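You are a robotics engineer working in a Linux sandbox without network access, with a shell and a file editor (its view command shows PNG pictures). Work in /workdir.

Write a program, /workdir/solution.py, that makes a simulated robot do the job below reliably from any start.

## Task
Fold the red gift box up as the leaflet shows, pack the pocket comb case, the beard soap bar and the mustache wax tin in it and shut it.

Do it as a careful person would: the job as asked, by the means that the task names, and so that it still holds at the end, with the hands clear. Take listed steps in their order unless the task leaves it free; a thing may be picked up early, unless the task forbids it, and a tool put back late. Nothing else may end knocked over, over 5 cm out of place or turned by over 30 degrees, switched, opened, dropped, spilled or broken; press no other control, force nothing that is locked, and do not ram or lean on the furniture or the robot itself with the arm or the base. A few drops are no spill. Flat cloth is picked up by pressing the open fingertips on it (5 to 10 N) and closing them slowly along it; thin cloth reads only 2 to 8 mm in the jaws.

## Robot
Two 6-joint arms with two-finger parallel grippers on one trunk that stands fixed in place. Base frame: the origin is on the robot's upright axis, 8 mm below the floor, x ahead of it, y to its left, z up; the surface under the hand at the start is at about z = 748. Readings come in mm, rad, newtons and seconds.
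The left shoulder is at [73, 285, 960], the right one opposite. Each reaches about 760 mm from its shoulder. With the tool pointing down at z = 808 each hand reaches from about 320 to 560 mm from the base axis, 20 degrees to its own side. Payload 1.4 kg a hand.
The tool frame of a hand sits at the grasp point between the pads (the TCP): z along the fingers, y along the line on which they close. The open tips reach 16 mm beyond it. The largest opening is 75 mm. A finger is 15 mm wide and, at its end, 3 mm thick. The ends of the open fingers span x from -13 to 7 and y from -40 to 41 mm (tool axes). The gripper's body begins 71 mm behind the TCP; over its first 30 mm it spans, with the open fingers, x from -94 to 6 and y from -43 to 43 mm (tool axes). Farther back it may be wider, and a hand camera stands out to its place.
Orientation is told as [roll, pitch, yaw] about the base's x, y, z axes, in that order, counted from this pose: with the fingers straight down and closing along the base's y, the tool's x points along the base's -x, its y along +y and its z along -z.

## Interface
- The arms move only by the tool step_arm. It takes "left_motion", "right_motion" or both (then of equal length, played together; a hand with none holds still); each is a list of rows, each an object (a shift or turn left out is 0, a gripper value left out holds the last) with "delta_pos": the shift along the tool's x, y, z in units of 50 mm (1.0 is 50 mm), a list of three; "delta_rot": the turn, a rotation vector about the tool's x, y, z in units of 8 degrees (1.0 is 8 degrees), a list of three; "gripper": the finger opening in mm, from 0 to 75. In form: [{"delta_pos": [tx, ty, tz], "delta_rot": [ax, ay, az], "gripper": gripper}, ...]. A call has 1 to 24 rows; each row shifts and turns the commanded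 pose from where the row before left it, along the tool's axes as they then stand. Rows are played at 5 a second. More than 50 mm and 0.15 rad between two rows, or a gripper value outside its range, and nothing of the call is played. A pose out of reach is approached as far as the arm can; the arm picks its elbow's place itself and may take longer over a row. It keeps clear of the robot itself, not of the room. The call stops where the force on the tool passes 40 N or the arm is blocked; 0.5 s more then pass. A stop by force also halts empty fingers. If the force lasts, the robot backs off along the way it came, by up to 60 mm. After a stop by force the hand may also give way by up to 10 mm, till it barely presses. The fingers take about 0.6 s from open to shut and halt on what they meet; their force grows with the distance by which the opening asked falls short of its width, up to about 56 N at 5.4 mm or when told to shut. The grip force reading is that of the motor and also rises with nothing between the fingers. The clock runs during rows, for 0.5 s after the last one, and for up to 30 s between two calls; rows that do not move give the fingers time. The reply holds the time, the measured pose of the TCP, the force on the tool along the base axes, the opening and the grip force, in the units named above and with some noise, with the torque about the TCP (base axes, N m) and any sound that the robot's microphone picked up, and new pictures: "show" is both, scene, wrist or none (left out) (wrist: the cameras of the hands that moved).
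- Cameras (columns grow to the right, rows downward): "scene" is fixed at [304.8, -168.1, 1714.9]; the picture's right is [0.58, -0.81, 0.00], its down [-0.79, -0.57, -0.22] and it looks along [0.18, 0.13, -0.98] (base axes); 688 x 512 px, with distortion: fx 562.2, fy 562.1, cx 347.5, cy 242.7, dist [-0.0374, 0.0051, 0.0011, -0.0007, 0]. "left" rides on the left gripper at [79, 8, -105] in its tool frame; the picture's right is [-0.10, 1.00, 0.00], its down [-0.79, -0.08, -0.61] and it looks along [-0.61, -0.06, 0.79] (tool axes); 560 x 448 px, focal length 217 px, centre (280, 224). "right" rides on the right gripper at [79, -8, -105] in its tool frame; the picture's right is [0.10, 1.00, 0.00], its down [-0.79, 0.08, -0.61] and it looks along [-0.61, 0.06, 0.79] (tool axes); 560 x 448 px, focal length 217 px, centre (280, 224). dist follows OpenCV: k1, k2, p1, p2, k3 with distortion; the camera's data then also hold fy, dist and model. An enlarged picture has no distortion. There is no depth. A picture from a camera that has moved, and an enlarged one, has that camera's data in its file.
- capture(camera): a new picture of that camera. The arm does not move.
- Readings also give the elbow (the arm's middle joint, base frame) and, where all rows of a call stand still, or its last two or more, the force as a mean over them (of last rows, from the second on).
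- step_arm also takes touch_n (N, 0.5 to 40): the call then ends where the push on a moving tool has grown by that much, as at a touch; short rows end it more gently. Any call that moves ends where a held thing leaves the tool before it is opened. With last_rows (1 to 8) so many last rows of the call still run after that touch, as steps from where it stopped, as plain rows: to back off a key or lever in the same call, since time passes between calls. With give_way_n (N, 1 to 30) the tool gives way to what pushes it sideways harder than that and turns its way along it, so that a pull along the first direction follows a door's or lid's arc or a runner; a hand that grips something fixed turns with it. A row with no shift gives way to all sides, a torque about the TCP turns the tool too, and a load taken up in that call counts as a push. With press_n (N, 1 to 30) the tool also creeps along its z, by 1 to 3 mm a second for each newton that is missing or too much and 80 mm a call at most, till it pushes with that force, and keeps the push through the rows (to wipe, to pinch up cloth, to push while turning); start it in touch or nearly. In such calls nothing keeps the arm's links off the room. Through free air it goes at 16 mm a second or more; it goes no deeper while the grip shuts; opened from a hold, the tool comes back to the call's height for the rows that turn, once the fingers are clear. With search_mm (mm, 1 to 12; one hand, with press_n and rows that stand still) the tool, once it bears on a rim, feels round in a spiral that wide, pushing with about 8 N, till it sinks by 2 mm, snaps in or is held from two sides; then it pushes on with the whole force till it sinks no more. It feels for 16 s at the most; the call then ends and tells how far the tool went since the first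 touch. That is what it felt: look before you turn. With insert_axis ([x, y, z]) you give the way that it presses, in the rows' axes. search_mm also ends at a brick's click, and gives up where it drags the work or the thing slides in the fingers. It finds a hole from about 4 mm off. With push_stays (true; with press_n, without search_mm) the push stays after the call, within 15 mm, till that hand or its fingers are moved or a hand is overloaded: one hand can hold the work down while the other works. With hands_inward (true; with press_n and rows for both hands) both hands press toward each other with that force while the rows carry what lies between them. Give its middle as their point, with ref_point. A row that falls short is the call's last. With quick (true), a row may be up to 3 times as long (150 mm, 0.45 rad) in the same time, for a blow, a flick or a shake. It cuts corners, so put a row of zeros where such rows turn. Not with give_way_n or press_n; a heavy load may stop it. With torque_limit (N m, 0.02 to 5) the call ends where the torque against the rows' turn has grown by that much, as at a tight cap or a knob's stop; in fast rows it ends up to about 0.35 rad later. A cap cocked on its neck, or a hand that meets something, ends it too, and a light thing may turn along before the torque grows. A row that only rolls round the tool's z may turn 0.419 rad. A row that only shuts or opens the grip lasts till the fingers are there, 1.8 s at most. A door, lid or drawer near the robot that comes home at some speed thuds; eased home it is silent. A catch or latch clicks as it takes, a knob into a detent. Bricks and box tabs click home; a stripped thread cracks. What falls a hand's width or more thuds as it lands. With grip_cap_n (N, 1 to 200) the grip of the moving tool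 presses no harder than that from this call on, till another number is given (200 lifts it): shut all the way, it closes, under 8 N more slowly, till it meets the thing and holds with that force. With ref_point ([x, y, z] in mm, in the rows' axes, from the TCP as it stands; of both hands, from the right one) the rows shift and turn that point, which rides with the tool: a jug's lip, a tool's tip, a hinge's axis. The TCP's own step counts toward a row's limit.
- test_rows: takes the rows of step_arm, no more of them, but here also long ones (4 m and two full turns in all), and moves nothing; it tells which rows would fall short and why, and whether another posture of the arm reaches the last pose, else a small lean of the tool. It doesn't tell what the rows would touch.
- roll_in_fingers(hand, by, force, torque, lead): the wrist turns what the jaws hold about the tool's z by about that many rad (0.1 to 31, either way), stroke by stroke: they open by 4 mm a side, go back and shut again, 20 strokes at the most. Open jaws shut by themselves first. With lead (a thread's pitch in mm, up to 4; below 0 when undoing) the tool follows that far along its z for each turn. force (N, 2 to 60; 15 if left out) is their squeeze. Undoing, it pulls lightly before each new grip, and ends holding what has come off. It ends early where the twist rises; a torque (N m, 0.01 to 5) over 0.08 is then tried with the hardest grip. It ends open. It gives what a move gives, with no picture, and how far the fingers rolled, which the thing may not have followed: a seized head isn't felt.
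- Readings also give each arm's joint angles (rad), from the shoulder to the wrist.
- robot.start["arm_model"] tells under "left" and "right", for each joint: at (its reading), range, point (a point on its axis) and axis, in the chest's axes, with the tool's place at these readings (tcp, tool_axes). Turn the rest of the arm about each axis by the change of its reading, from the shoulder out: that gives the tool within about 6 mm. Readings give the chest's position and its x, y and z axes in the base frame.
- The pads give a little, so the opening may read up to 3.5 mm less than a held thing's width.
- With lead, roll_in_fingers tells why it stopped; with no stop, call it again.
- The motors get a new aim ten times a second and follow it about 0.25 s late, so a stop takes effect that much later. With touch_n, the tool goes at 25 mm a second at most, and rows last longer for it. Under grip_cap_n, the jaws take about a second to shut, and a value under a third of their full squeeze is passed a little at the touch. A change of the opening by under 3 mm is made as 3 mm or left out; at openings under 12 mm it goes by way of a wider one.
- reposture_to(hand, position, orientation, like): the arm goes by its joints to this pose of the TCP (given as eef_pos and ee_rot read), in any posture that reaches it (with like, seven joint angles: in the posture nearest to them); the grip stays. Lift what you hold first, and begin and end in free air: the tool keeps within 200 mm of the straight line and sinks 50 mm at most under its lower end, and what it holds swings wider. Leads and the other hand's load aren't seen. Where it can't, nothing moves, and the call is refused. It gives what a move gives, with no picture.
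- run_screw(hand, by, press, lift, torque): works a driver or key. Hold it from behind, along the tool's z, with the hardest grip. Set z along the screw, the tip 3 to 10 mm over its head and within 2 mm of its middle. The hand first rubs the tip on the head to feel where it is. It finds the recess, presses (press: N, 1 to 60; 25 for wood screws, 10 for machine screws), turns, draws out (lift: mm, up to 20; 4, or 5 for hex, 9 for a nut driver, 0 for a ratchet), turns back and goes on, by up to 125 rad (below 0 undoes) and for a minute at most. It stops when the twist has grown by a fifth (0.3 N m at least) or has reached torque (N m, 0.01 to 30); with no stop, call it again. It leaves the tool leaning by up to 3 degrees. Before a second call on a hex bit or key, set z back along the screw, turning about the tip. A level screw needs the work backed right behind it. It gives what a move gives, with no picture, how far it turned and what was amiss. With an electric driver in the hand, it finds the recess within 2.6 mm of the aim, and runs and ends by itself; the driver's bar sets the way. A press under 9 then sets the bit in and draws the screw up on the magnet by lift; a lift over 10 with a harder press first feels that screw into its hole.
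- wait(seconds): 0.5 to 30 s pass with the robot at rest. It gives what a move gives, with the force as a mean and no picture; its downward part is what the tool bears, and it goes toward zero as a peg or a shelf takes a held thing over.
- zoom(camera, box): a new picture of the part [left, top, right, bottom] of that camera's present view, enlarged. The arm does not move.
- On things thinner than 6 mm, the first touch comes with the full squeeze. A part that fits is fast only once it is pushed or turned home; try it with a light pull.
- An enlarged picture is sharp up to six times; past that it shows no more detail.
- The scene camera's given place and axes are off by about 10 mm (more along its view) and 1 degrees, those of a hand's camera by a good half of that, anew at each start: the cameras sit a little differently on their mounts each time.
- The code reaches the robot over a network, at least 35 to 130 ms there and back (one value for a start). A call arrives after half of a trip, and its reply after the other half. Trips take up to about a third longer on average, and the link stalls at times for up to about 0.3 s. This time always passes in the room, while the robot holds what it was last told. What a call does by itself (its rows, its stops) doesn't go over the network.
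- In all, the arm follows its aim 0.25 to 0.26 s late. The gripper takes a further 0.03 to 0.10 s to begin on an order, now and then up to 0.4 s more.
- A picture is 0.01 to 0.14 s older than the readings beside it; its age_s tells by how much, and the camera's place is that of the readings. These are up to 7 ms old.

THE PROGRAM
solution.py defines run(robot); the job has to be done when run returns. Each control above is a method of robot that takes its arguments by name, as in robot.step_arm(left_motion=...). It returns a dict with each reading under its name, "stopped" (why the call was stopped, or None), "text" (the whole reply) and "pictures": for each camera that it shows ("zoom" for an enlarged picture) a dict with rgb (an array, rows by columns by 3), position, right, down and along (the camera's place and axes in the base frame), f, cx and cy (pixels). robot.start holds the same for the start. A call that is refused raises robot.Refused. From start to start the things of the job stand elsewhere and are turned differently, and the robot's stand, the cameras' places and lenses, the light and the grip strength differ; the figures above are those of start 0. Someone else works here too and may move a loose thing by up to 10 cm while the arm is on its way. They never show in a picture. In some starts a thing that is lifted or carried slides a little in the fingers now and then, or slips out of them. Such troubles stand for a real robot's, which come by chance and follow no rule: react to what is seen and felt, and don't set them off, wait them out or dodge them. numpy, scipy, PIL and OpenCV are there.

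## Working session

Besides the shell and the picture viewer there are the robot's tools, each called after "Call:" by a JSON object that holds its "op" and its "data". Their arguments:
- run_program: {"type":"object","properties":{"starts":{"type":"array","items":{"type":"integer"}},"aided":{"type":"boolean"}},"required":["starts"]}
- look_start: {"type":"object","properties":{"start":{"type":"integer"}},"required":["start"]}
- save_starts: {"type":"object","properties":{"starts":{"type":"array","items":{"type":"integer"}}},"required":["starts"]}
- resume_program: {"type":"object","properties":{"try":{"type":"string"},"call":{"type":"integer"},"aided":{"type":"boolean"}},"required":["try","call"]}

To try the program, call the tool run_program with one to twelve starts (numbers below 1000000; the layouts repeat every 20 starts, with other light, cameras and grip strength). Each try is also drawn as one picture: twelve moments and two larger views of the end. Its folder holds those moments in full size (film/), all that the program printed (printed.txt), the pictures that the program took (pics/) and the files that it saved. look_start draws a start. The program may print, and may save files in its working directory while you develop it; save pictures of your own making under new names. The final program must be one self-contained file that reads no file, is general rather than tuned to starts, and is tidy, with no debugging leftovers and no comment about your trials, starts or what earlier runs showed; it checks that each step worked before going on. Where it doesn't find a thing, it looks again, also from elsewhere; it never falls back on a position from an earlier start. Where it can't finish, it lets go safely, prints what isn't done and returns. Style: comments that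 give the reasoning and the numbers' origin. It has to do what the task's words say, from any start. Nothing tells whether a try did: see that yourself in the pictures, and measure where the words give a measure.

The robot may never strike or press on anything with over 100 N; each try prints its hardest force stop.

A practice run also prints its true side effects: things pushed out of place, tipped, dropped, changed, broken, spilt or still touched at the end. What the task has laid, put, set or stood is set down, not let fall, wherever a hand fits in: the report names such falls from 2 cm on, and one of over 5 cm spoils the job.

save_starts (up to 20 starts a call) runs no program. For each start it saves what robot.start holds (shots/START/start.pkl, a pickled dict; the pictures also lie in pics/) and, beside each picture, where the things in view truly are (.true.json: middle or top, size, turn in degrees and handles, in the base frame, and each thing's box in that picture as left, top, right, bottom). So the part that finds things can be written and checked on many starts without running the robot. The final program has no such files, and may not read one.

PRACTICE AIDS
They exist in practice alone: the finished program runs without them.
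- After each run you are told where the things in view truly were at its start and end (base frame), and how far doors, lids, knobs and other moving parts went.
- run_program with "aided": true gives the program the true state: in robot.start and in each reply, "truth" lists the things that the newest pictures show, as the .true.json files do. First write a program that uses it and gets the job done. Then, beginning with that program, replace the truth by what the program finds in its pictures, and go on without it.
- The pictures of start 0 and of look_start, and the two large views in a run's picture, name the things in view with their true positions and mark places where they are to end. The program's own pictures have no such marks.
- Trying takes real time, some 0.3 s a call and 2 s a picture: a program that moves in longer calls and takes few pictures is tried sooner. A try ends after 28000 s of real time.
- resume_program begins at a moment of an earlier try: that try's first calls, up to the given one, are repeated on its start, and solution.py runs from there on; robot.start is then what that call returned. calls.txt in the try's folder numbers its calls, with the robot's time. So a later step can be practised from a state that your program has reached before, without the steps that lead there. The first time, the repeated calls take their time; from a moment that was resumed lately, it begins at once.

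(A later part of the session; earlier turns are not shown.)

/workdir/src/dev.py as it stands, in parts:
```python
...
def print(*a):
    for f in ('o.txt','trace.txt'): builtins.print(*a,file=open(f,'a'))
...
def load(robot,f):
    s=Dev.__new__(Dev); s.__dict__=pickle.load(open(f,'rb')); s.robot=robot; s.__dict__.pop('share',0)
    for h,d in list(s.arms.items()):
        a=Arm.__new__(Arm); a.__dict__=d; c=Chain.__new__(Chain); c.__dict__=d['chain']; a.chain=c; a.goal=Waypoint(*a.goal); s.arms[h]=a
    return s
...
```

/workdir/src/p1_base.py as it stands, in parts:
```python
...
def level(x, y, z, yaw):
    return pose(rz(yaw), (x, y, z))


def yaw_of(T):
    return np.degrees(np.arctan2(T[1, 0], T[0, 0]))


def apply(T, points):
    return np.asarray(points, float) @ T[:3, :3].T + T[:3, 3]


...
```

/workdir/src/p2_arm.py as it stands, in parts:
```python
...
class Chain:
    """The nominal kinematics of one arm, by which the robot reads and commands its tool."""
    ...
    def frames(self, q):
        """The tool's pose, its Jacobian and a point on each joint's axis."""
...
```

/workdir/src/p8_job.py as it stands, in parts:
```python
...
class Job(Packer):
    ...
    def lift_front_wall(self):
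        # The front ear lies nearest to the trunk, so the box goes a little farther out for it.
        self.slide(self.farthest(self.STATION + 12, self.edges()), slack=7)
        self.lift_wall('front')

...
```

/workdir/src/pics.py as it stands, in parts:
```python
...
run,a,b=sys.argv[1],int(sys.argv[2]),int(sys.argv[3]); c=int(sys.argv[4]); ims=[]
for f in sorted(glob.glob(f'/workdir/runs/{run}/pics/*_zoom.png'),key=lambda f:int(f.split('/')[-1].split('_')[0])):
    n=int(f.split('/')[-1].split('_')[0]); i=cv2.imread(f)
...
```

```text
truly, at the start (base frame, mm): red gift box middle [298.0, -159.0, 739.0], turned -97.0 degrees; pocket comb case middle [478.0, -444.0, 746.0], turned 73.0 degrees; red gift box inside top [302.0, -159.0, 740.0], turned -97.0 degrees; beard soap bar middle [292.0, -422.0, 748.0], turned 68.0 degrees; mustache wax tin middle [326.0, 195.0, 747.0], turned -111.0 degrees; red gift box right outer wall middle [285.0, -276.0, 739.0], turned to -0.0 degrees (shut 90.0, open 0.0); red gift box right wall top middle [281.0, -307.0, 739.0], turned to 0.0 degrees (shut 90.0, open 0.0); red gift box left wall top middle [315.0, -11.0, 739.0], turned to 0.0 degrees (shut 90.0, open 0.0); red gift box left outer wall middle [311.0, -42.0, 739.0], turned to -0.0 degrees (shut 90.0, open 0.0); red gift box right inner wall middle [278.0, -338.0, 739.0], turned to 0.0 degrees (shut 90.0, open 0.0); red gift box left inner wall middle [318.0, 19.0, 739.0], turned to 0.0 degrees (shut 90.0, open 0.0); red gift box left front ear middle [228.0, -40.0, 739.0], turned to -0.0 degrees (shut 90.0, open 0.0); red gift box right front ear middle [203.0, -259.0, 739.0], turned to -0.0 degrees (shut 90.0, open 0.0); red gift box right back ear middle [368.0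, -278.0, 739.0], turned to 0.0 degrees (shut 90.0, open 0.0); red gift box left back ear middle [393.0, -59.0, 739.0], turned to 0.0 degrees (shut 90.0, open 0.0); red gift box front wall middle [214.0, -149.0, 739.0], turned to 0.0 degrees (shut 90.0, open 0.0)
truly, at the end (base frame, mm): red gift box middle [381.0, -2.0, 739.0], turned -95.0 degrees; red gift box inside top [385.0, -3.0, 740.0], turned -95.0 degrees; mustache wax tin middle [395.0, 40.0, 749.0], turned -53.0 degrees; red gift box right wall top middle [374.0, -88.0, 797.0], turned to 95.4 degrees (shut 90.0, open 0.0); red gift box left wall top middle [388.0, 84.0, 797.0], turned to 96.2 degrees (shut 90.0, open 0.0); red gift box right outer wall middle [373.0, -91.0, 768.0], turned to 89.6 degrees (shut 90.0, open 0.0); red gift box right lid wing middle [373.0, -82.0, 773.0], turned to 90.6 degrees (shut 90.0, open 0.0); red gift box left outer wall middle [388.0, 86.0, 768.0], turned to 89.6 degrees (shut 90.0, open 0.0); red gift box left lid wing middle [386.0, 77.0, 773.0], turned to 90.4 degrees (shut 90.0, open 0.0); red gift box left inner wall middle [387.0, 81.0, 768.0], turned to 84.1 degrees (shut 90.0, open 0.0); red gift box left back ear middle [418.0, 81.0, 766.0], turned to 89.9 degrees (shut 90.0, open 0.0); red gift box lid middle [381.0, -2.0, 795.0], turned to 91.2 degrees (shut 90.0, open 0.0); red gift box front wall middle [324.0, 2.0, 768.0], turned to 89.4 degrees (shut 90.0, open 0.0); red gift box tuck flap middle [327.0, 2.0, 767.0], turned to 88.4 degrees (shut 90.0, open 0.0); red gift box back wall middle [436.0, -7.0, 768.0], turned to 91.0 degrees (shut 90.0, open 0.0)
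truly, parts that move: red gift box right outer wall turns from 90 (shut) to 0 (open) degrees: -0 at the start, -2.7 to 90.6 on the way, 89.6 at the end; red gift box right wall top turns from 90 (shut) to 0 (open) degrees: 0 at the start, -0.2 to 103.5 on the way, 95.4 at the end; red gift box left wall top turns from 90 (shut) to 0 (open) degrees: 0 at the start, -0.3 to 103.5 on the way, 96.2 at the end; red gift box left outer wall turns from 90 (shut) to 0 (open) degrees: -0 at the start, -0.5 to 90.5 on the way, 89.6 at the end; red gift box right inner wall turns from 90 (shut) to 0 (open) degrees: 0 at the start, 0 to 108.9 on the way, 84 at the end; red gift box left inner wall turns from 90 (shut) to 0 (open) degrees: 0 at the start, 0 to 109 on the way, 84.1 at the end; red gift box left front ear turns from 90 (shut) to 0 (open) degrees: -0 at the start, -26.8 to 155 on the way, 89.5 at the end; red gift box right front ear turns from 90 (shut) to 0 (open) degrees: -0 at the start, -27.6 to 155.3 on the way, 89.5 at the end
fold the back: stopped in row 11 (right hand): the arm was blocked; the commanded pose is now the measured one
pack the wax tin: stopped in row 4 (left hand): the held thing left the tool; the commanded pose is now the measured one
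The box is folded, packed and shut.

start 136: the program ran to its end; ended at 2013 s after 1215 calls; force stops 0; side effects: none; picture: runs/144_start136/film.png
truly, at the start (base frame, mm): red gift box middle [409.0, -161.0, 744.0], turned -93.0 degrees; pocket comb case middle [537.0, -378.0, 751.0], turned -38.0 degrees; red gift box inside top [413.0, -161.0, 745.0], turned -93.0 degrees; beard soap bar middle [374.0, -323.0, 754.0], turned -62.0 degrees; mustache wax tin middle [380.0, 244.0, 752.0], turned -89.0 degrees; red gift box left front ear middle [332.0, -46.0, 744.0], turned to -0.0 degrees (shut 90.0, open 0.0); red gift box left inner wall middle [419.0, 19.0, 744.0], turned to 0.0 degrees (shut 90.0, open 0.0); red gift box left wall top middle [417.0, -12.0, 744.0], turned to 0.0 degrees (shut 90.0, open 0.0); red gift box right inner wall middle [399.0, -340.0, 744.0], turned to 0.0 degrees (shut 90.0, open 0.0); red gift box right wall top middle [401.0, -309.0, 744.0], turned to 0.0 degrees (shut 90.0, open 0.0); red gift box right front ear middle [320.0, -266.0, 744.0], turned to -0.0 degrees (shut 90.0, open 0.0); red gift box left outer wall middle [416.0, -43.0, 744.0], turned to -0.0 degrees (shut 90.0, open 0.0); red gift box right outer wall middle [403.0, -278.0, 744.0], turned to -0.0 degrees (shut 90.0, open 0.0); red gift box front wall middle [325.0, -156.0, 744.0], turned to 0.0 degrees (shut 90.0, open 0.0); red gift box right back ear middle [486.0, -275.0, 744.0], turned to -0.0 degrees (shut 90.0, open 0.0); red gift box left back ear middle [498.0, -55.0, 744.0], turned to 0.0 degrees (shut 90.0, open 0.0)
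truly, at the end (base frame, mm): red gift box middle [392.0, 8.0, 744.0], turned -92.0 degrees; pocket comb case middle [376.0, -4.0, 753.0], turned 90.0 degrees; red gift box inside top [396.0, 8.0, 745.0], turned -92.0 degrees; mustache wax tin middle [419.0, 50.0, 754.0], turned 0.0 degrees; red gift box left wall top middle [394.0, 94.0, 801.0], turned to 95.6 degrees (shut 90.0, open 0.0); red gift box right wall top middle [389.0, -79.0, 801.0], turned to 95.4 degrees (shut 90.0, open 0.0); red gift box left front ear middle [362.0, 95.0, 771.0], turned to 89.5 degrees (shut 90.0, open 0.0); red gift box left outer wall middle [394.0, 96.0, 773.0], turned to 89.6 degrees (shut 90.0, open 0.0); red gift box left inner wall middle [394.0, 91.0, 773.0], turned to 83.7 degrees (shut 90.0, open 0.0); red gift box right outer wall middle [389.0, -81.0, 773.0], turned to 89.6 degrees (shut 90.0, open 0.0); red gift box right lid wing middle [388.0, -72.0, 778.0], turned to 91.5 degrees (shut 90.0, open 0.0); red gift box left back ear middle [425.0, 93.0, 771.0], turned to 89.5 degrees (shut 90.0, open 0.0); red gift box right back ear middle [420.0, -79.0, 771.0], turned to 89.5 degrees (shut 90.0, open 0.0); red gift box lid middle [391.0, 8.0, 800.0], turned to 90.9 degrees (shut 90.0, open 0.0); red gift box front wall middle [335.0, 9.0, 772.0], turned to 89.2 degrees (shut 90.0, open 0.0); red gift box tuck flap middle [337.0, 9.0, 772.0], turned to 88.7 degrees (shut 90.0, open 0.0)
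truly, parts that move: red gift box left front ear turns from 90 (shut) to 0 (open) degrees: -0 at the start, -29.5 to 157.4 on the way, 89.5 at the end; red gift box left inner wall turns from 90 (shut) to 0 (open) degrees: 0 at the start, 0 to 111 on the way, 83.7 at the end; red gift box left wall top turns from 90 (shut) to 0 (open) degrees: 0 at the start, -1.3 to 96.8 on the way, 95.6 at the end; red gift box right inner wall turns from 90 (shut) to 0 (open) degrees: 0 at the start, -0.3 to 109.8 on the way, 84.2 at the end; red gift box right wall top turns from 90 (shut) to 0 (open) degrees: 0 at the start, -0.4 to 103.9 on the way, 95.4 at the end; red gift box right front ear turns from 90 (shut) to 0 (open) degrees: -0 at the start, -31.6 to 155.8 on the way, 89.5 at the end; red gift box left outer wall turns from 90 (shut) to 0 (open) degrees: -0 at the start, -0.1 to 90.5 on the way, 89.6 at the end; red gift box right outer wall turns from 90 (shut) to 0 (open) degrees: -0 at the start, -0.2 to 90.6 on the way, 89.6 at the end
The box is folded, packed and shut.

start 137: the program ran to its end; ended at 1919 s after 1118 calls; force stops 0; side effects: none; picture: runs/144_start137/film.png
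truly, at the start (base frame, mm): red gift box middle [336.0, 39.0, 741.0], turned -112.0 degrees; pocket comb case middle [525.0, -216.0, 748.0], turned 118.0 degrees; red gift box inside top [340.0, 38.0, 742.0], turned -112.0 degrees; beard soap bar middle [420.0, -346.0, 749.0], turned 29.0 degrees; mustache wax tin middle [486.0, 344.0, 749.0], turned 87.0 degrees; red gift box right inner wall middle [268.0, -127.0, 741.0], turned to 0.0 degrees (shut 90.0, open 0.0); red gift box right wall top middle [280.0, -99.0, 741.0], turned to 0.0 degrees (shut 90.0, open 0.0); red gift box right outer wall middle [292.0, -70.0, 741.0], turned to -0.0 degrees (shut 90.0, open 0.0); red gift box right back ear middle [372.0, -95.0, 741.0], turned to 0.0 degrees (shut 90.0, open 0.0); red gift box front wall middle [257.0, 71.0, 741.0], turned to 0.0 degrees (shut 90.0, open 0.0); red gift box left front ear middle [300.0, 173.0, 741.0], turned to -0.0 degrees (shut 90.0, open 0.0); red gift box right front ear middle [217.0, -32.0, 741.0], turned to -0.0 degrees (shut 90.0, open 0.0); red gift box right lid wing middle [456.0, -119.0, 741.0], turned to 0.0 degrees (shut 90.0, open 0.0); red gift box left outer wall middle [380.0, 148.0, 741.0], turned to -0.0 degrees (shut 90.0, open 0.0); red gift box left wall top middle [392.0, 177.0, 741.0], turned to 0.0 degrees (shut 90.0, open 0.0); red gift box back wall middle [415.0, 7.0, 741.0], turned to -0.0 degrees (shut 90.0, open 0.0)
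truly, at the end (base frame, mm): red gift box middle [397.0, 8.0, 741.0], turned -94.0 degrees; pocket comb case middle [381.0, -6.0, 750.0], turned 88.0 degrees; red gift box inside top [401.0, 8.0, 742.0], turned -94.0 degrees; mustache wax tin middle [425.0, 53.0, 751.0], turned 146.0 degrees; red gift box left wall top middle [403.0, 94.0, 799.0], turned to 95.5 degrees (shut 90.0, open 0.0); red gift box right wall top middle [392.0, -78.0, 799.0], turned to 95.6 degrees (shut 90.0, open 0.0); red gift box left front ear middle [371.0, 96.0, 769.0], turned to 89.5 degrees (shut 90.0, open 0.0); red gift box left outer wall middle [403.0, 96.0, 770.0], turned to 89.6 degrees (shut 90.0, open 0.0); red gift box right outer wall middle [392.0, -81.0, 770.0], turned to 89.6 degrees (shut 90.0, open 0.0); red gift box left inner wall middle [403.0, 91.0, 770.0], turned to 83.7 degrees (shut 90.0, open 0.0); red gift box right lid wing middle [391.0, -72.0, 775.0], turned to 90.8 degrees (shut 90.0, open 0.0); red gift box right back ear middle [423.0, -80.0, 768.0], turned to 89.5 degrees (shut 90.0, open 0.0); red gift box left back ear middle [434.0, 92.0, 768.0], turned to 89.5 degrees (shut 90.0, open 0.0); red gift box lid middle [397.0, 8.0, 797.0], turned to 91.0 degrees (shut 90.0, open 0.0); red gift box front wall middle [341.0, 11.0, 769.0], turned to 89.3 degrees (shut 90.0, open 0.0); red gift box tuck flap middle [343.0, 11.0, 769.0], turned to 88.5 degrees (shut 90.0, open 0.0)
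truly, parts that move: red gift box right inner wall turns from 90 (shut) to 0 (open) degrees: 0 at the start, -0.3 to 107.6 on the way, 84.2 at the end; red gift box right wall top turns from 90 (shut) to 0 (open) degrees: 0 at the start, -0.4 to 103.4 on the way, 95.6 at the end; red gift box right outer wall turns from 90 (shut) to 0 (open) degrees: -0 at the start, -1.5 to 90.5 on the way, 89.6 at the end; red gift box right back ear turns from 90 (shut) to 0 (open) degrees: 0 at the start, -29 to 155.4 on the way, 89.5 at the end; red gift box front wall turns from 90 (shut) to 0 (open) degrees: 0 at the start, 0 to 152.8 on the way, 89.3 at the end; red gift box left front ear turns from 90 (shut) to 0 (open) degrees: -0 at the start, -27.5 to 156.5 on the way, 89.5 at the end; red gift box right front ear turns from 90 (shut) to 0 (open) degrees: -0 at the start, -29.1 to 156.4 on the way, 89.5 at the end; red gift box right lid wing turns from 90 (shut) to 0 (open) degrees: 0 at the start, 0 to 153.5 on the way, 90.8 at the end
The box is folded, packed and shut.

start 139: the program ran to its end; ended at 1878 s after 1121 calls; force stops 0; side effects: none; picture: runs/144_start139/film.png
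truly, at the start (base frame, mm): red gift box middle [467.0, -38.0, 734.0], turned -26.0 degrees; pocket comb case middle [472.0, -350.0, 741.0], turned 34.0 degrees; red gift box inside top [468.0, -34.0, 735.0], turned -26.0 degrees; beard soap bar middle [339.0, -330.0, 742.0], turned -79.0 degrees; mustache wax tin middle [354.0, 196.0, 742.0], turned -78.0 degrees; red gift box left inner wall middle [305.0, 41.0, 734.0], turned to 0.0 degrees (shut 90.0, open 0.0); red gift box front wall middle [429.0, -114.0, 734.0], turned to 0.0 degrees (shut 90.0, open 0.0); red gift box left wall top middle [333.0, 28.0, 734.0], turned to 0.0 degrees (shut 90.0, open 0.0); red gift box left outer wall middle [361.0, 14.0, 734.0], turned to -0.0 degrees (shut 90.0, open 0.0); red gift box left front ear middle [331.0, -64.0, 734.0], turned to -0.0 degrees (shut 90.0, open 0.0); red gift box right front ear middle [529.0, -161.0, 734.0], turned to -0.0 degrees (shut 90.0, open 0.0); red gift box left back ear middle [404.0, 86.0, 734.0], turned to 0.0 degrees (shut 90.0, open 0.0); red gift box left lid wing middle [450.0, 160.0, 734.0], turned to 0.0 degrees (shut 90.0, open 0.0); red gift box right outer wall middle [572.0, -89.0, 734.0], turned to -0.0 degrees (shut 90.0, open 0.0); red gift box back wall middle [504.0, 39.0, 734.0], turned to -0.0 degrees (shut 90.0, open 0.0); red gift box right wall top middle [600.0, -103.0, 734.0], turned to 0.0 degrees (shut 90.0, open 0.0)
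truly, at the end (base frame, mm): red gift box middle [398.0, 4.0, 734.0], turned -91.0 degrees; red gift box inside top [402.0, 4.0, 735.0], turned -91.0 degrees; mustache wax tin middle [419.0, 48.0, 744.0], turned -20.0 degrees; red gift box left wall top middle [400.0, 91.0, 792.0], turned to 96.3 degrees (shut 90.0, open 0.0); red gift box right wall top middle [396.0, -82.0, 792.0], turned to 95.6 degrees (shut 90.0, open 0.0); red gift box left front ear middle [368.0, 91.0, 762.0], turned to 89.5 degrees (shut 90.0, open 0.0); red gift box left outer wall middle [400.0, 93.0, 763.0], turned to 89.6 degrees (shut 90.0, open 0.0); red gift box right front ear middle [364.0, -81.0, 762.0], turned to 89.5 degrees (shut 90.0, open 0.0); red gift box left inner wall middle [400.0, 88.0, 763.0], turned to 84.0 degrees (shut 90.0, open 0.0); red gift box left lid wing middle [399.0, 83.0, 768.0], turned to 93.0 degrees (shut 90.0, open 0.0); red gift box right outer wall middle [396.0, -84.0, 763.0], turned to 89.6 degrees (shut 90.0, open 0.0); red gift box right inner wall middle [396.0, -79.0, 763.0], turned to 84.2 degrees (shut 90.0, open 0.0); red gift box right lid wing middle [395.0, -74.0, 768.0], turned to 93.1 degrees (shut 90.0, open 0.0); red gift box left back ear middle [431.0, 90.0, 761.0], turned to 89.5 degrees (shut 90.0, open 0.0); red gift box lid middle [398.0, 4.0, 790.0], turned to 91.1 degrees (shut 90.0, open 0.0); red gift box front wall middle [342.0, 6.0, 762.0], turned to 89.3 degrees (shut 90.0, open 0.0)
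truly, parts that move: red gift box left inner wall turns from 90 (shut) to 0 (open) degrees: 0 at the start, -0.5 to 106.5 on the way, 84 at the end; red gift box front wall turns from 90 (shut) to 0 (open) degrees: 0 at the start, 0 to 153.5 on the way, 89.3 at the end; red gift box left wall top turns from 90 (shut) to 0 (open) degrees: 0 at the start, -0.6 to 102.7 on the way, 96.3 at the end; red gift box left outer wall turns from 90 (shut) to 0 (open) degrees: -0 at the start, -0.1 to 90.6 on the way, 89.6 at the end; red gift box left front ear turns from 90 (shut) to 0 (open) degrees: -0 at the start, -29.8 to 158 on the way, 89.5 at the end; red gift box right front ear turns from 90 (shut) to 0 (open) degrees: -0 at the start, -32.1 to 155.5 on the way, 89.5 at the end; red gift box left back ear turns from 90 (shut) to 0 (open) degrees: 0 at the start, -26.9 to 159.6 on the way, 89.5 at the end; red gift box left lid wing turns from 90 (shut) to 0 (open) degrees: 0 at the start, -0.1 to 157.4 on the way, 93 at the end
The box is folded, packed and shut.
```

```bash
cd /workdir; cp solution.py bak7/solution_144.py; python3 - <<'EOF'
import glob,cv2,numpy as np
ims=[]
for d in sorted(glob.glob('runs/144_*')):
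    fs=sorted(glob.glob(d+'/pics/*_zoom.png'),key=lambda f:int(f.split('/')[-1].split('_')[0]))
    sc=[i for i in map(cv2.imread,fs[-30:]) if i.shape[1]>600]
    for i in (sc[-7],sc[-1]):
        h,w=i.shape[:2]
        if i is sc[-1]: i=i[h//5:-h//5,w//5:-w//5]
        i=cv2.resize(i,(260,196),interpolation=cv2.INTER_AREA); cv2.putText(i,d[-3:],(3,14),0,.5,(0,255,255),1); ims.append(i)
cv2.imwrite('v/end144.png',np.vstack([np.hstack(ims[i:i+6]) for i in range(0,24,6)]))
EOF
```

```text
(no output)
```

View /workdir/v/end144.png

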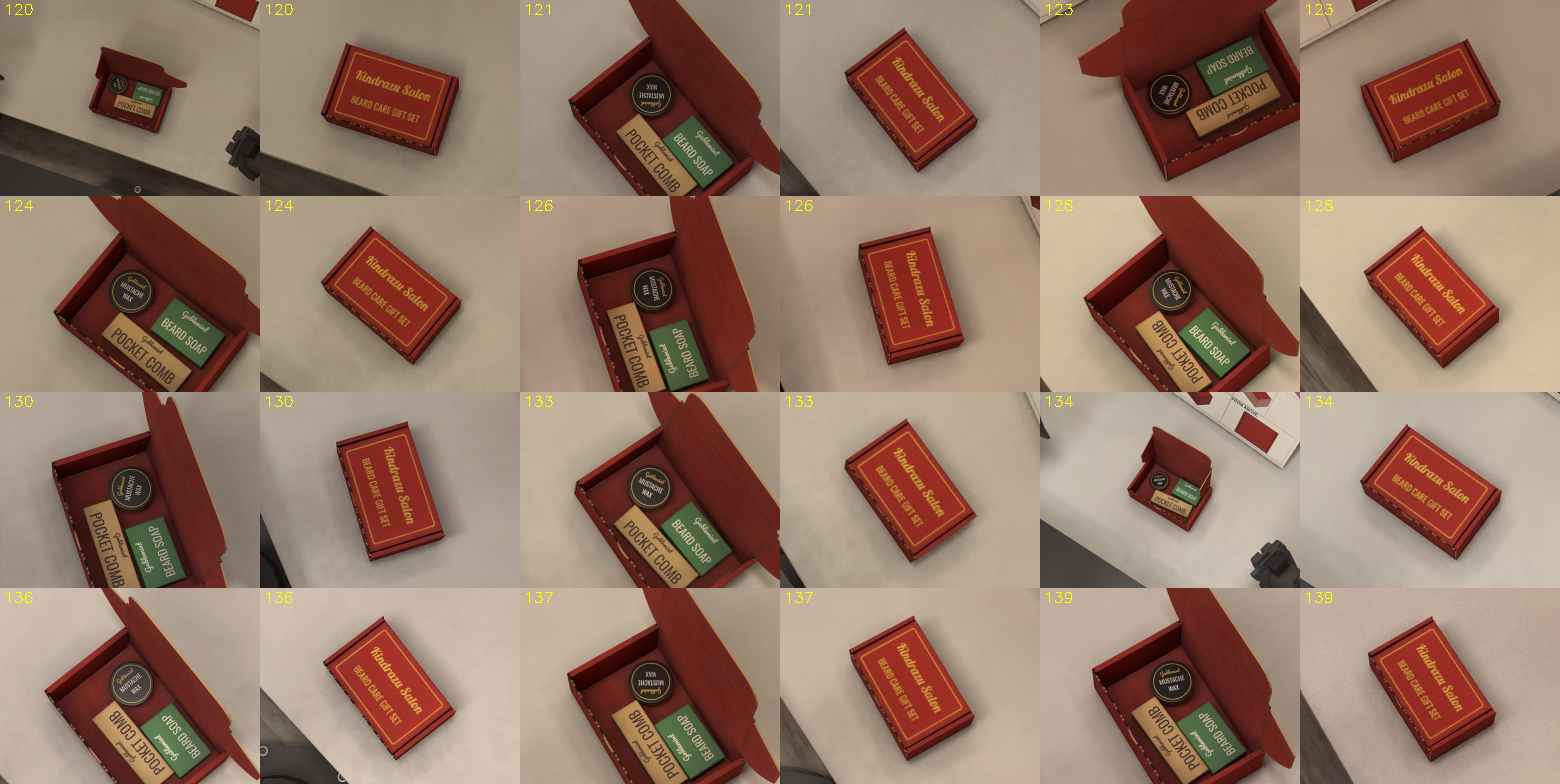

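View /workdir/runs/144_start134/film.png

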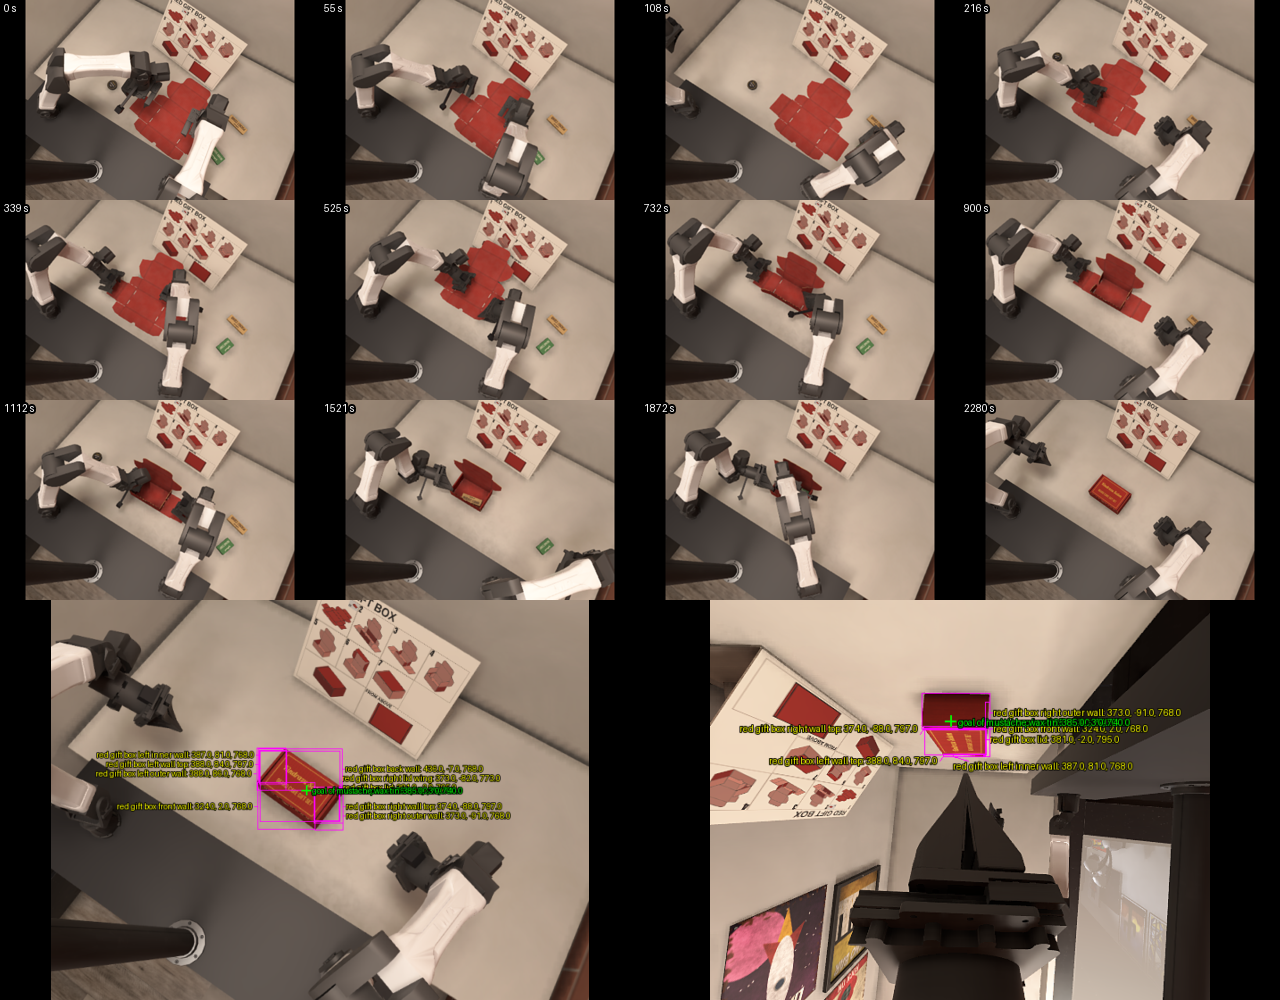

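```bash
cd /workdir/runs/144_start134; ls; grep -v "step_arm$\|zoom$\|wait$" calls.txt | head; grep -n "wait" calls.txt | head -14 | tr '\n' ' '; echo; grep zoom calls.txt | awk '$2>250 && $2<760{printf "%s:%d ", $1,$2}'; echo; grep -h "blocked" /workdir/runs/1[12]*/o.txt | cut -c1-110 | head
```

```text
calls.txt
film
film.png
pics
printed.txt
solution.py
165:165 235.6 s wait 174:174 253.4 s wait 202:202 303.6 s wait 223:223 338.9 s wait 290:290 436.9 s wait 296:296 448.2 s wait 305:305 461.9 s wait 314:314 475.6 s wait 319:319 490.3 s wait 345:345 538.8 s wait 366:366 575.8 s wait 408:408 646.5 s wait 434:434 694.0 s wait 459:459 739.1 s wait 
180:266 181:266 182:266 207:315 208:315 209:315 228:346 229:346 230:346 250:377 251:377 252:377 272:408 273:408 274:408 325:503 326:503 327:503 350:551 351:552 352:552 371:583 372:583 373:583 396:617 397:617 398:617 414:659 415:659 416:659 439:705 440:705 441:705 464:752 465:752 466:752 
```

```bash
cd /workdir; cat > solution.py <<'EOF'
import cv2, numpy as np
def run(robot):
    print([l for l in robot.start['text'].split('\n') if l.startswith(('stopped','right_wrist','right_eef','right_joint','right_elbow'))])
    ims=[robot.capture(camera=c)['pictures'][c]['rgb'] for c in ('scene','left','right')]
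    cv2.imwrite('look.png',np.hstack([cv2.resize(i,(600,460)) for i in ims])[...,::-1])
EOF
```

```text
(no output)
```

Call:
{"op": "resume_program", "data": {"try": "144_start134", "call": 409}}

```text
start 134: the program ran to its end; ended at 650 s after 3 calls; force stops 0; side effects: gift box left inner is still touched; picture: runs/145_start134/film.png
truly, at the start (base frame, mm): red gift box middle [298.0, -159.0, 739.0], turned -97.0 degrees; pocket comb case middle [478.0, -444.0, 746.0], turned 73.0 degrees; red gift box inside top [302.0, -159.0, 740.0], turned -97.0 degrees; beard soap bar middle [292.0, -422.0, 748.0], turned 68.0 degrees; mustache wax tin middle [326.0, 195.0, 747.0], turned -111.0 degrees; red gift box right outer wall middle [285.0, -276.0, 739.0], turned to -0.0 degrees (shut 90.0, open 0.0); red gift box right wall top middle [281.0, -307.0, 739.0], turned to 0.0 degrees (shut 90.0, open 0.0); red gift box left wall top middle [315.0, -11.0, 739.0], turned to 0.0 degrees (shut 90.0, open 0.0); red gift box left outer wall middle [311.0, -42.0, 739.0], turned to -0.0 degrees (shut 90.0, open 0.0); red gift box right inner wall middle [278.0, -338.0, 739.0], turned to 0.0 degrees (shut 90.0, open 0.0); red gift box left inner wall middle [318.0, 19.0, 739.0], turned to 0.0 degrees (shut 90.0, open 0.0); red gift box left front ear middle [228.0, -40.0, 739.0], turned to -0.0 degrees (shut 90.0, open 0.0); red gift box right front ear middle [203.0, -259.0, 739.0], turned to -0.0 degrees (shut 90.0, open 0.0); red gift box right back ear middle [368.0, -278.0, 739.0], turned to 0.0 degrees (shut 90.0, open 0.0); red gift box left back ear middle [393.0, -59.0, 739.0], turned to 0.0 degrees (shut 90.0, open 0.0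); red gift box front wall middle [214.0, -149.0, 739.0], turned to 0.0 degrees (shut 90.0, open 0.0)
truly, at the end (base frame, mm): red gift box middle [388.0, -1.0, 739.0], turned -91.0 degrees; pocket comb case middle [478.0, -444.0, 746.0], turned 73.0 degrees; red gift box inside top [392.0, -1.0, 740.0], turned -91.0 degrees; beard soap bar middle [353.0, -439.0, 748.0], turned 159.0 degrees; mustache wax tin middle [417.0, 362.0, 747.0], turned -81.0 degrees; red gift box left inner wall middle [391.0, 179.0, 739.0], turned to 0.2 degrees (shut 90.0, open 0.0); red gift box right back ear middle [445.0, -112.0, 766.0], turned to -3.7 degrees (shut 90.0, open 0.0); red gift box left wall top middle [391.0, 148.0, 739.0], turned to -0.2 degrees (shut 90.0, open 0.0); red gift box left outer wall middle [390.0, 116.0, 739.0], turned to 0.0 degrees (shut 90.0, open 0.0); red gift box right lid wing middle [444.0, -104.0, 854.0], turned to 0.8 degrees (shut 90.0, open 0.0); red gift box right outer wall middle [387.0, -119.0, 739.0], turned to 0.0 degrees (shut 90.0, open 0.0); red gift box back wall middle [445.0, -2.0, 768.0], turned to 89.3 degrees (shut 90.0, open 0.0); red gift box left back ear middle [451.0, 108.0, 766.0], turned to -10.4 degrees (shut 90.0, open 0.0); red gift box right wall top middle [386.0, -150.0, 739.0], turned to 1.3 degrees (shut 90.0, open 0.0); red gift box left front ear middle [312.0, 111.0, 755.0], turned to 0.0 degrees (shut 90.0, open 0.0); red gift box lid middle [446.0, -2.0, 852.0], turned to -0.1 degrees (shut 90.0, open 0.0)
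truly, parts that move: red gift box right outer wall turns from 90 (shut) to 0 (open) degrees: -0 at the start, -0.2 to -0 on the way, 0 at the end; red gift box right wall top turns from 90 (shut) to 0 (open) degrees: 0 at the start, -0.1 to 1.3 on the way, 1.3 at the end; red gift box left wall top turns from 90 (shut) to 0 (open) degrees: 0 at the start, -0.3 to 0 on the way, -0.2 at the end; red gift box left outer wall turns from 90 (shut) to 0 (open) degrees: -0 at the start, -0 to 1.9 on the way, 0 at the end; red gift box right inner wall turns from 90 (shut) to 0 (open) degrees: 0 at the start, 0 to 0.2 on the way, 0.1 at the end; red gift box left inner wall turns from 90 (shut) to 0 (open) degrees: 0 at the start, 0 to 0.4 on the way, 0.2 at the end; red gift box left front ear turns from 90 (shut) to 0 (open) degrees: -0 at the start, -0 to -0 on the way, 0 at the end; red gift box right front ear turns from 90 (shut) to 0 (open) degrees: -0 at the start, -0 to 66.5 on the way, 15.4 at the end
['right_eef_pos: [464.9, -87.2, 785.2]', 'right_wrist_force: [2.0, -0.8, -0.2]', 'right_wrist_torque: [0.03, 0.04, -0.01]', 'right_joint angles: [0.143, 1.401, 0.0, 0.81, 1.216, 0.386, -0.051]', 'right_elbow: [336.9, -260.0, 1003.9]', 'stopped in row 11 (right hand): the arm was blocked; the commanded pose is now the measured one']
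```

```bash
cd /workdir; cp bak7/solution_144.py solution.py; cp runs/145_start134/look.png v/look145.png
```

```text
(no output)
```

View /workdir/v/look145.png

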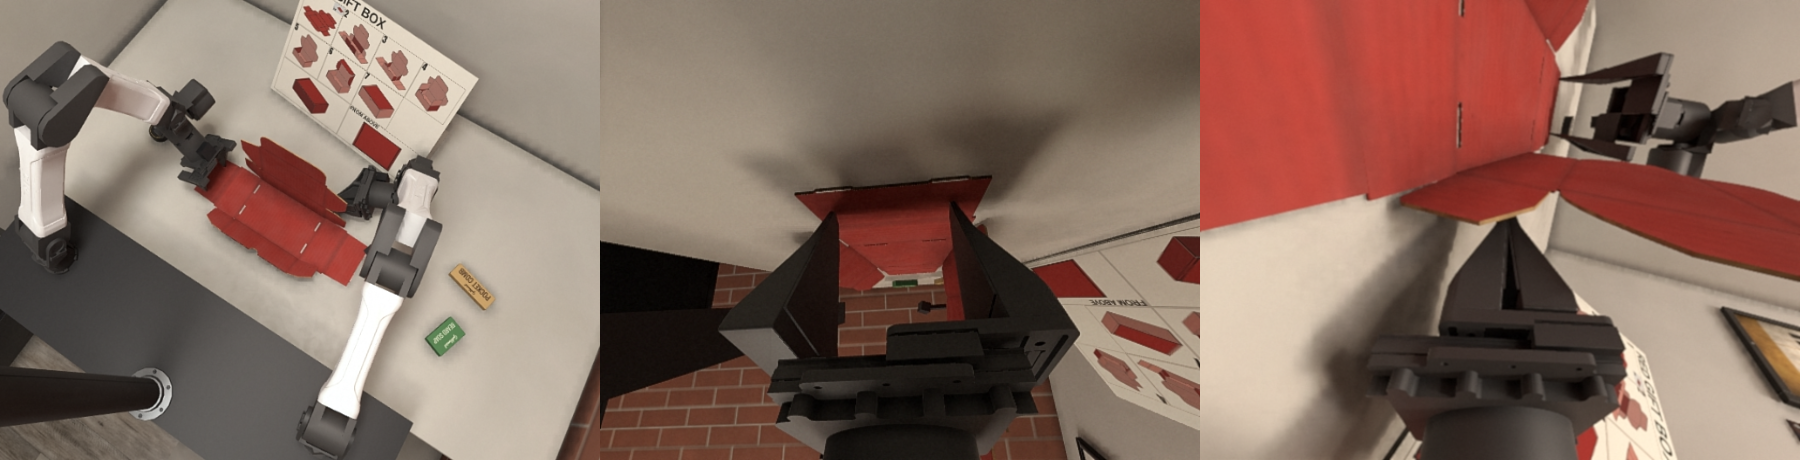

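```bash
cd /workdir; head -1 runs/124_start54/o.txt; grep -n -A32 "^def find_leaflet" src/p4a_see.py; grep -n -A12 "^def leaflet_room" src/*.py | cut -d- -f3- ; cat > /tmp/w.py <<'EOF'
import sys; sys.path.insert(0,'/workdir')
from solution import *
import pickle
np.set_printoptions(suppress=True,precision=0)
d=pickle.load(open('/workdir/runs/124_start54/lift_front_wall.pkl','rb'))
c=Chain.__new__(Chain); c.__dict__=d['arms']['right']['chain']
T,J,P=c.frames(np.array([0.143,1.401,0.81,1.216,0.386,-0.051]))
print(T[:3,3],P[3:],d['lead']); L=d['leaflet']; print(L[:3,3],yaw_of(L)); print(apply(inv(L),P[3:])); print(apply(inv(level(388,-1,738,-91)),P[3:]))
EOF
python3 /tmp/w.py; python3 -c "
import cv2; i=cv2.imread('/workdir/v/look145.png')[90:260,310:500]; cv2.imwrite('/workdir/v/look145b.png',cv2.resize(i,None,fx=4,fy=4,interpolation=cv2.INTER_CUBIC))"
```

```text
cal 40 box [ 294.9 -166.   745.1] -98 gauge [-3.1 -6.9  2.1] leaflet [ 610.9  -67.3 -102.3]
205:def find_leaflet(view, blank):
206-    """Pose of the foot of the leaflet's stand (x along it, y away from the robot), or None.
207-    The leaflet's lowest row is two drawings in the card's own red, 200 mm apart."""
208-    xs, ys = np.arange(440, 900, 3.), np.arange(-560, 560, 3.)
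209-    plan = view.plan(xs, ys, blank[2, 3] + 38)
210-    card = np.median(view.colour(view.project(apply(blank, .7 * RIM))[None])[0], 0)
211-    red = np.uint8((plan[..., 0] > plan[..., 1] * (card[0] / card[1]) ** .6) & (plan[..., 0] > 35))
212-    hidden = view.on_plane(view.project(apply(blank, RIM + 4 * RIM_NORMAL)), blank[2, 3] + 38)
213-    cv2.fillPoly(red, [np.int32((hidden[:, :2] - (xs[0], ys[0])) / 3)], 0)
214-    _, _, stats, centres = cv2.connectedComponentsWithStats(cv2.morphologyEx(red, cv2.MORPH_CLOSE, np.ones((3, 3))))
215-    spots = (xs[0], ys[0]) + 3 * centres
216-    rays = np.insert(spots, 2, blank[2, 3] + 38, 1) - view.T[:3, 3]
217-    areas = 9 * stats[:, 4] * rays[:, 2] / (rays @ (-.87, 0, .5))       # on the leaning board
218-    spots = spots[(2200 < areas) & (areas < 11000)]
219-    pairs = [(a, b) for a in spots for b in spots if a[1] - b[1] > 160 and norm(a - b) < 225]
220-    if not pairs:
221-        return None
222-    a, b = min(pairs, key=lambda pair: pair[0][0] + pair[1][0])
223-    return level(*(a + b) / 2, blank[2, 3], np.degrees(np.arctan2(*(b - a)[::-1]))) @ shift(0, -24, 0)
224-
225-
226-def leaflet_room(leaflet, points):
227-    """How far the points keep from the leaflet, a board 420 mm wide that leans back by 30 degrees."""
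228-    if leaflet is None:
229-        return np.inf
230-    along, ahead, up = apply(inv(leaflet), points).T
231-    return np.maximum(.55 * up - ahead, np.abs(along) - 212).min()
232-
233-
234-def find_table(views, blank):
235-    """The outline of as much of the table top as the views show.  The blank may hang over its edge."""
236-    xs, ys, cells = np.arange(100, 700, 5.), np.arange(-620, 620, 5.), []
237-    for view in views:
src/p4a_see.py:226:def leaflet_room(leaflet, points):
    """How far the points keep from the leaflet, a board 420 mm wide that leans back by 30 degrees."""
    if leaflet is None:
        return np.inf
    along, ahead, up = apply(inv(leaflet), points).T
    return np.maximum(.55 * up - ahead, np.abs(along) - 212).min()


def find_table(views, blank):
    """The outline of as much of the table top as the views show.  The blank may hang over its edge."""
    xs, ys, cells = np.arange(100, 700, 5.), np.arange(-620, 620, 5.), []
    for view in views:
        plan = view.plan(xs, ys, blank[2, 3])
[465. -87. 786.] [[ 567. -227.  907.]
 [ 584. -225.  824.]
 [ 538. -198.  823.]] left
[611. -67. 745.] -102.27140830317276
[[165.  -9. 161.]
 [159.   7.  79.]
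 [143. -43.  78.]]
[[223. 183. 169.]
 [220. 200.  86.]
 [194. 154.  85.]]
```

View /workdir/v/look145b.png

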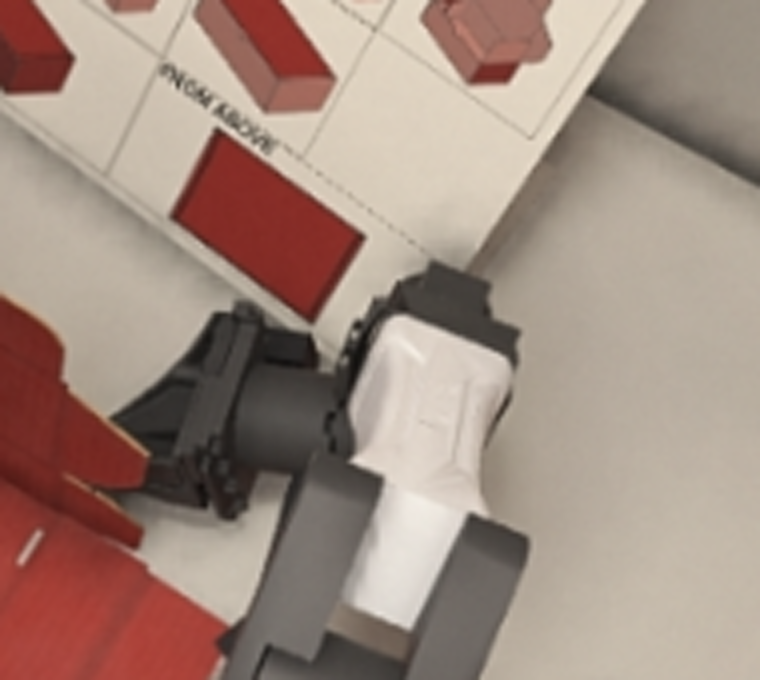

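```bash
cd /workdir; ls; cmp solution.py src/bak7/solution_144.py 2>/dev/null || cmp solution.py bak7/solution_144.py; wc solution.py; ls src; grep -n "find_leaflet\|leaflet" solution.py | head -60
```

```text
__pycache__
bak
bak2
bak3
bak4
bak5
bak6
bak7
dev
dev_bak094
pics
runs
shots
solution.py
src
start0
v
  2174  14236 113204 solution.py
dev.py
dry.py
e.py
e2.py
e3.py
ed.py
ev.py
lv.py
mc.py
mg.py
mk.sh
p1_base.py
p2_arm.py
p3_box.py
p4a_see.py
p4b_measure.py
p4c_things.py
p5_bench.py
p6_fold.py
p7_pack.py
p8_job.py
pics.py
res.sh
sim.py
st.py
t.py
th.py
tk.sh
tm.py
tt.py
x.py
x100.py
3:The order is the leaflet's: long walls up, ears in, side walls up and rolled over the ears,
736:def find_leaflet(view, blank):
737:    """Pose of the foot of the leaflet's stand (x along it, y away from the robot), or None.
738:    The leaflet's lowest row is two drawings in the card's own red, 200 mm apart."""
757:def leaflet_room(leaflet, points):
758:    """How far the points keep from the leaflet, a board 420 mm wide that leans back by 30 degrees."""
759:    if leaflet is None:
761:    along, ahead, up = apply(inv(leaflet), points).T
1052:        self.leaflet = self.table = None
1205:        self.leaflet = find_leaflet(self.scene_view(), self.box)
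1730:        """Poses of the box on its way toward the goal; it gives way to the leaflet."""
1739:            while leaflet_room(self.leaflet, apply(T, edges)) < 6:
1787:            if near_trunk.any() or in_card.any() or beyond_table.any() or leaflet_room(self.leaflet, corners) < 15:
2045:        """The x for the box, up to the wanted one, at which those points on that hand's side clear the leaflet."""
2046:        while leaflet_room(self.leaflet, apply(level(wanted, 0, self.box[2, 3], -90) @ MIRROR[hand], points)) < 12:
```

```bash
cd /workdir; ls runs | tail -30; ls runs/144_start134; ls runs/144_start134/pics | head -60; sed -n 1,50p runs/144_start134/calls.txt
```

```text
129_start100
130_start100
131_start100
132_start100
133_start36
134_start106
135_start106
136_start106
137_start106
138_start100
139_start106
140_start100
141_start100
142_start54
143_start100
144_start120
144_start121
144_start123
144_start124
144_start126
144_start128
144_start130
144_start133
144_start134
144_start136
144_start137
144_start139
145_start134
__pycache__
solution.py
calls.txt
film
film.png
pics
printed.txt
solution.py
000_left.json
000_left.png
000_right.json
000_right.png
000_scene.json
000_scene.png
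002_zoom.json
002_zoom.png
003_zoom.json
003_zoom.png
006_left.json
006_left.png
006_right.json
006_right.png
008_left.json
008_left.png
008_right.json
008_right.png
011_left.json
011_left.png
011_right.json
011_right.png
015_left.json
015_left.png
015_right.json
015_right.png
018_left.json
018_left.png
018_right.json
018_right.png
020_left.json
020_left.png
020_right.json
020_right.png
023_left.json
023_left.png
023_right.json
023_right.png
025_left.json
025_left.png
025_right.json
025_right.png
028_left.json
028_left.png
028_right.json
028_right.png
030_left.json
030_left.png
030_right.json
030_right.png
032_left.json
032_left.png
032_right.json
032_right.png
035_left.json
035_left.png
035_right.json
035_right.png
038_left.json
038_left.png
1 4.4 s step_arm
2 4.5 s zoom
3 4.7 s zoom
4 9.2 s step_arm
5 9.9 s step_arm
6 12.6 s step_arm
7 13.4 s step_arm
8 17.8 s step_arm
9 18.6 s step_arm
10 24.1 s step_arm
11 25.1 s step_arm
12 25.9 s step_arm
13 30.7 s step_arm
14 31.5 s step_arm
15 34.1 s step_arm
16 34.9 s step_arm
17 36.5 s step_arm
18 37.3 s step_arm
19 39.9 s step_arm
20 40.7 s step_arm
21 43.3 s step_arm
22 44.1 s step_arm
23 45.8 s step_arm
24 46.6 s step_arm
25 48.3 s step_arm
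26 49.1 s step_arm
27 51.1 s step_arm
28 51.9 s step_arm
29 55.4 s step_arm
30 56.2 s step_arm
31 57.8 s step_arm
32 58.6 s step_arm
33 64.3 s step_arm
34 64.3 s zoom
35 64.5 s zoom
36 64.6 s zoom
37 68.0 s step_arm
38 68.1 s zoom
39 71.5 s step_arm
40 71.7 s zoom
41 75.2 s step_arm
42 75.2 s zoom
43 75.3 s zoom
44 76.2 s step_arm
45 76.2 s zoom
46 76.3 s zoom
47 77.2 s step_arm
48 77.3 s zoom
49 77.4 s zoom
50 78.2 s step_arm
```

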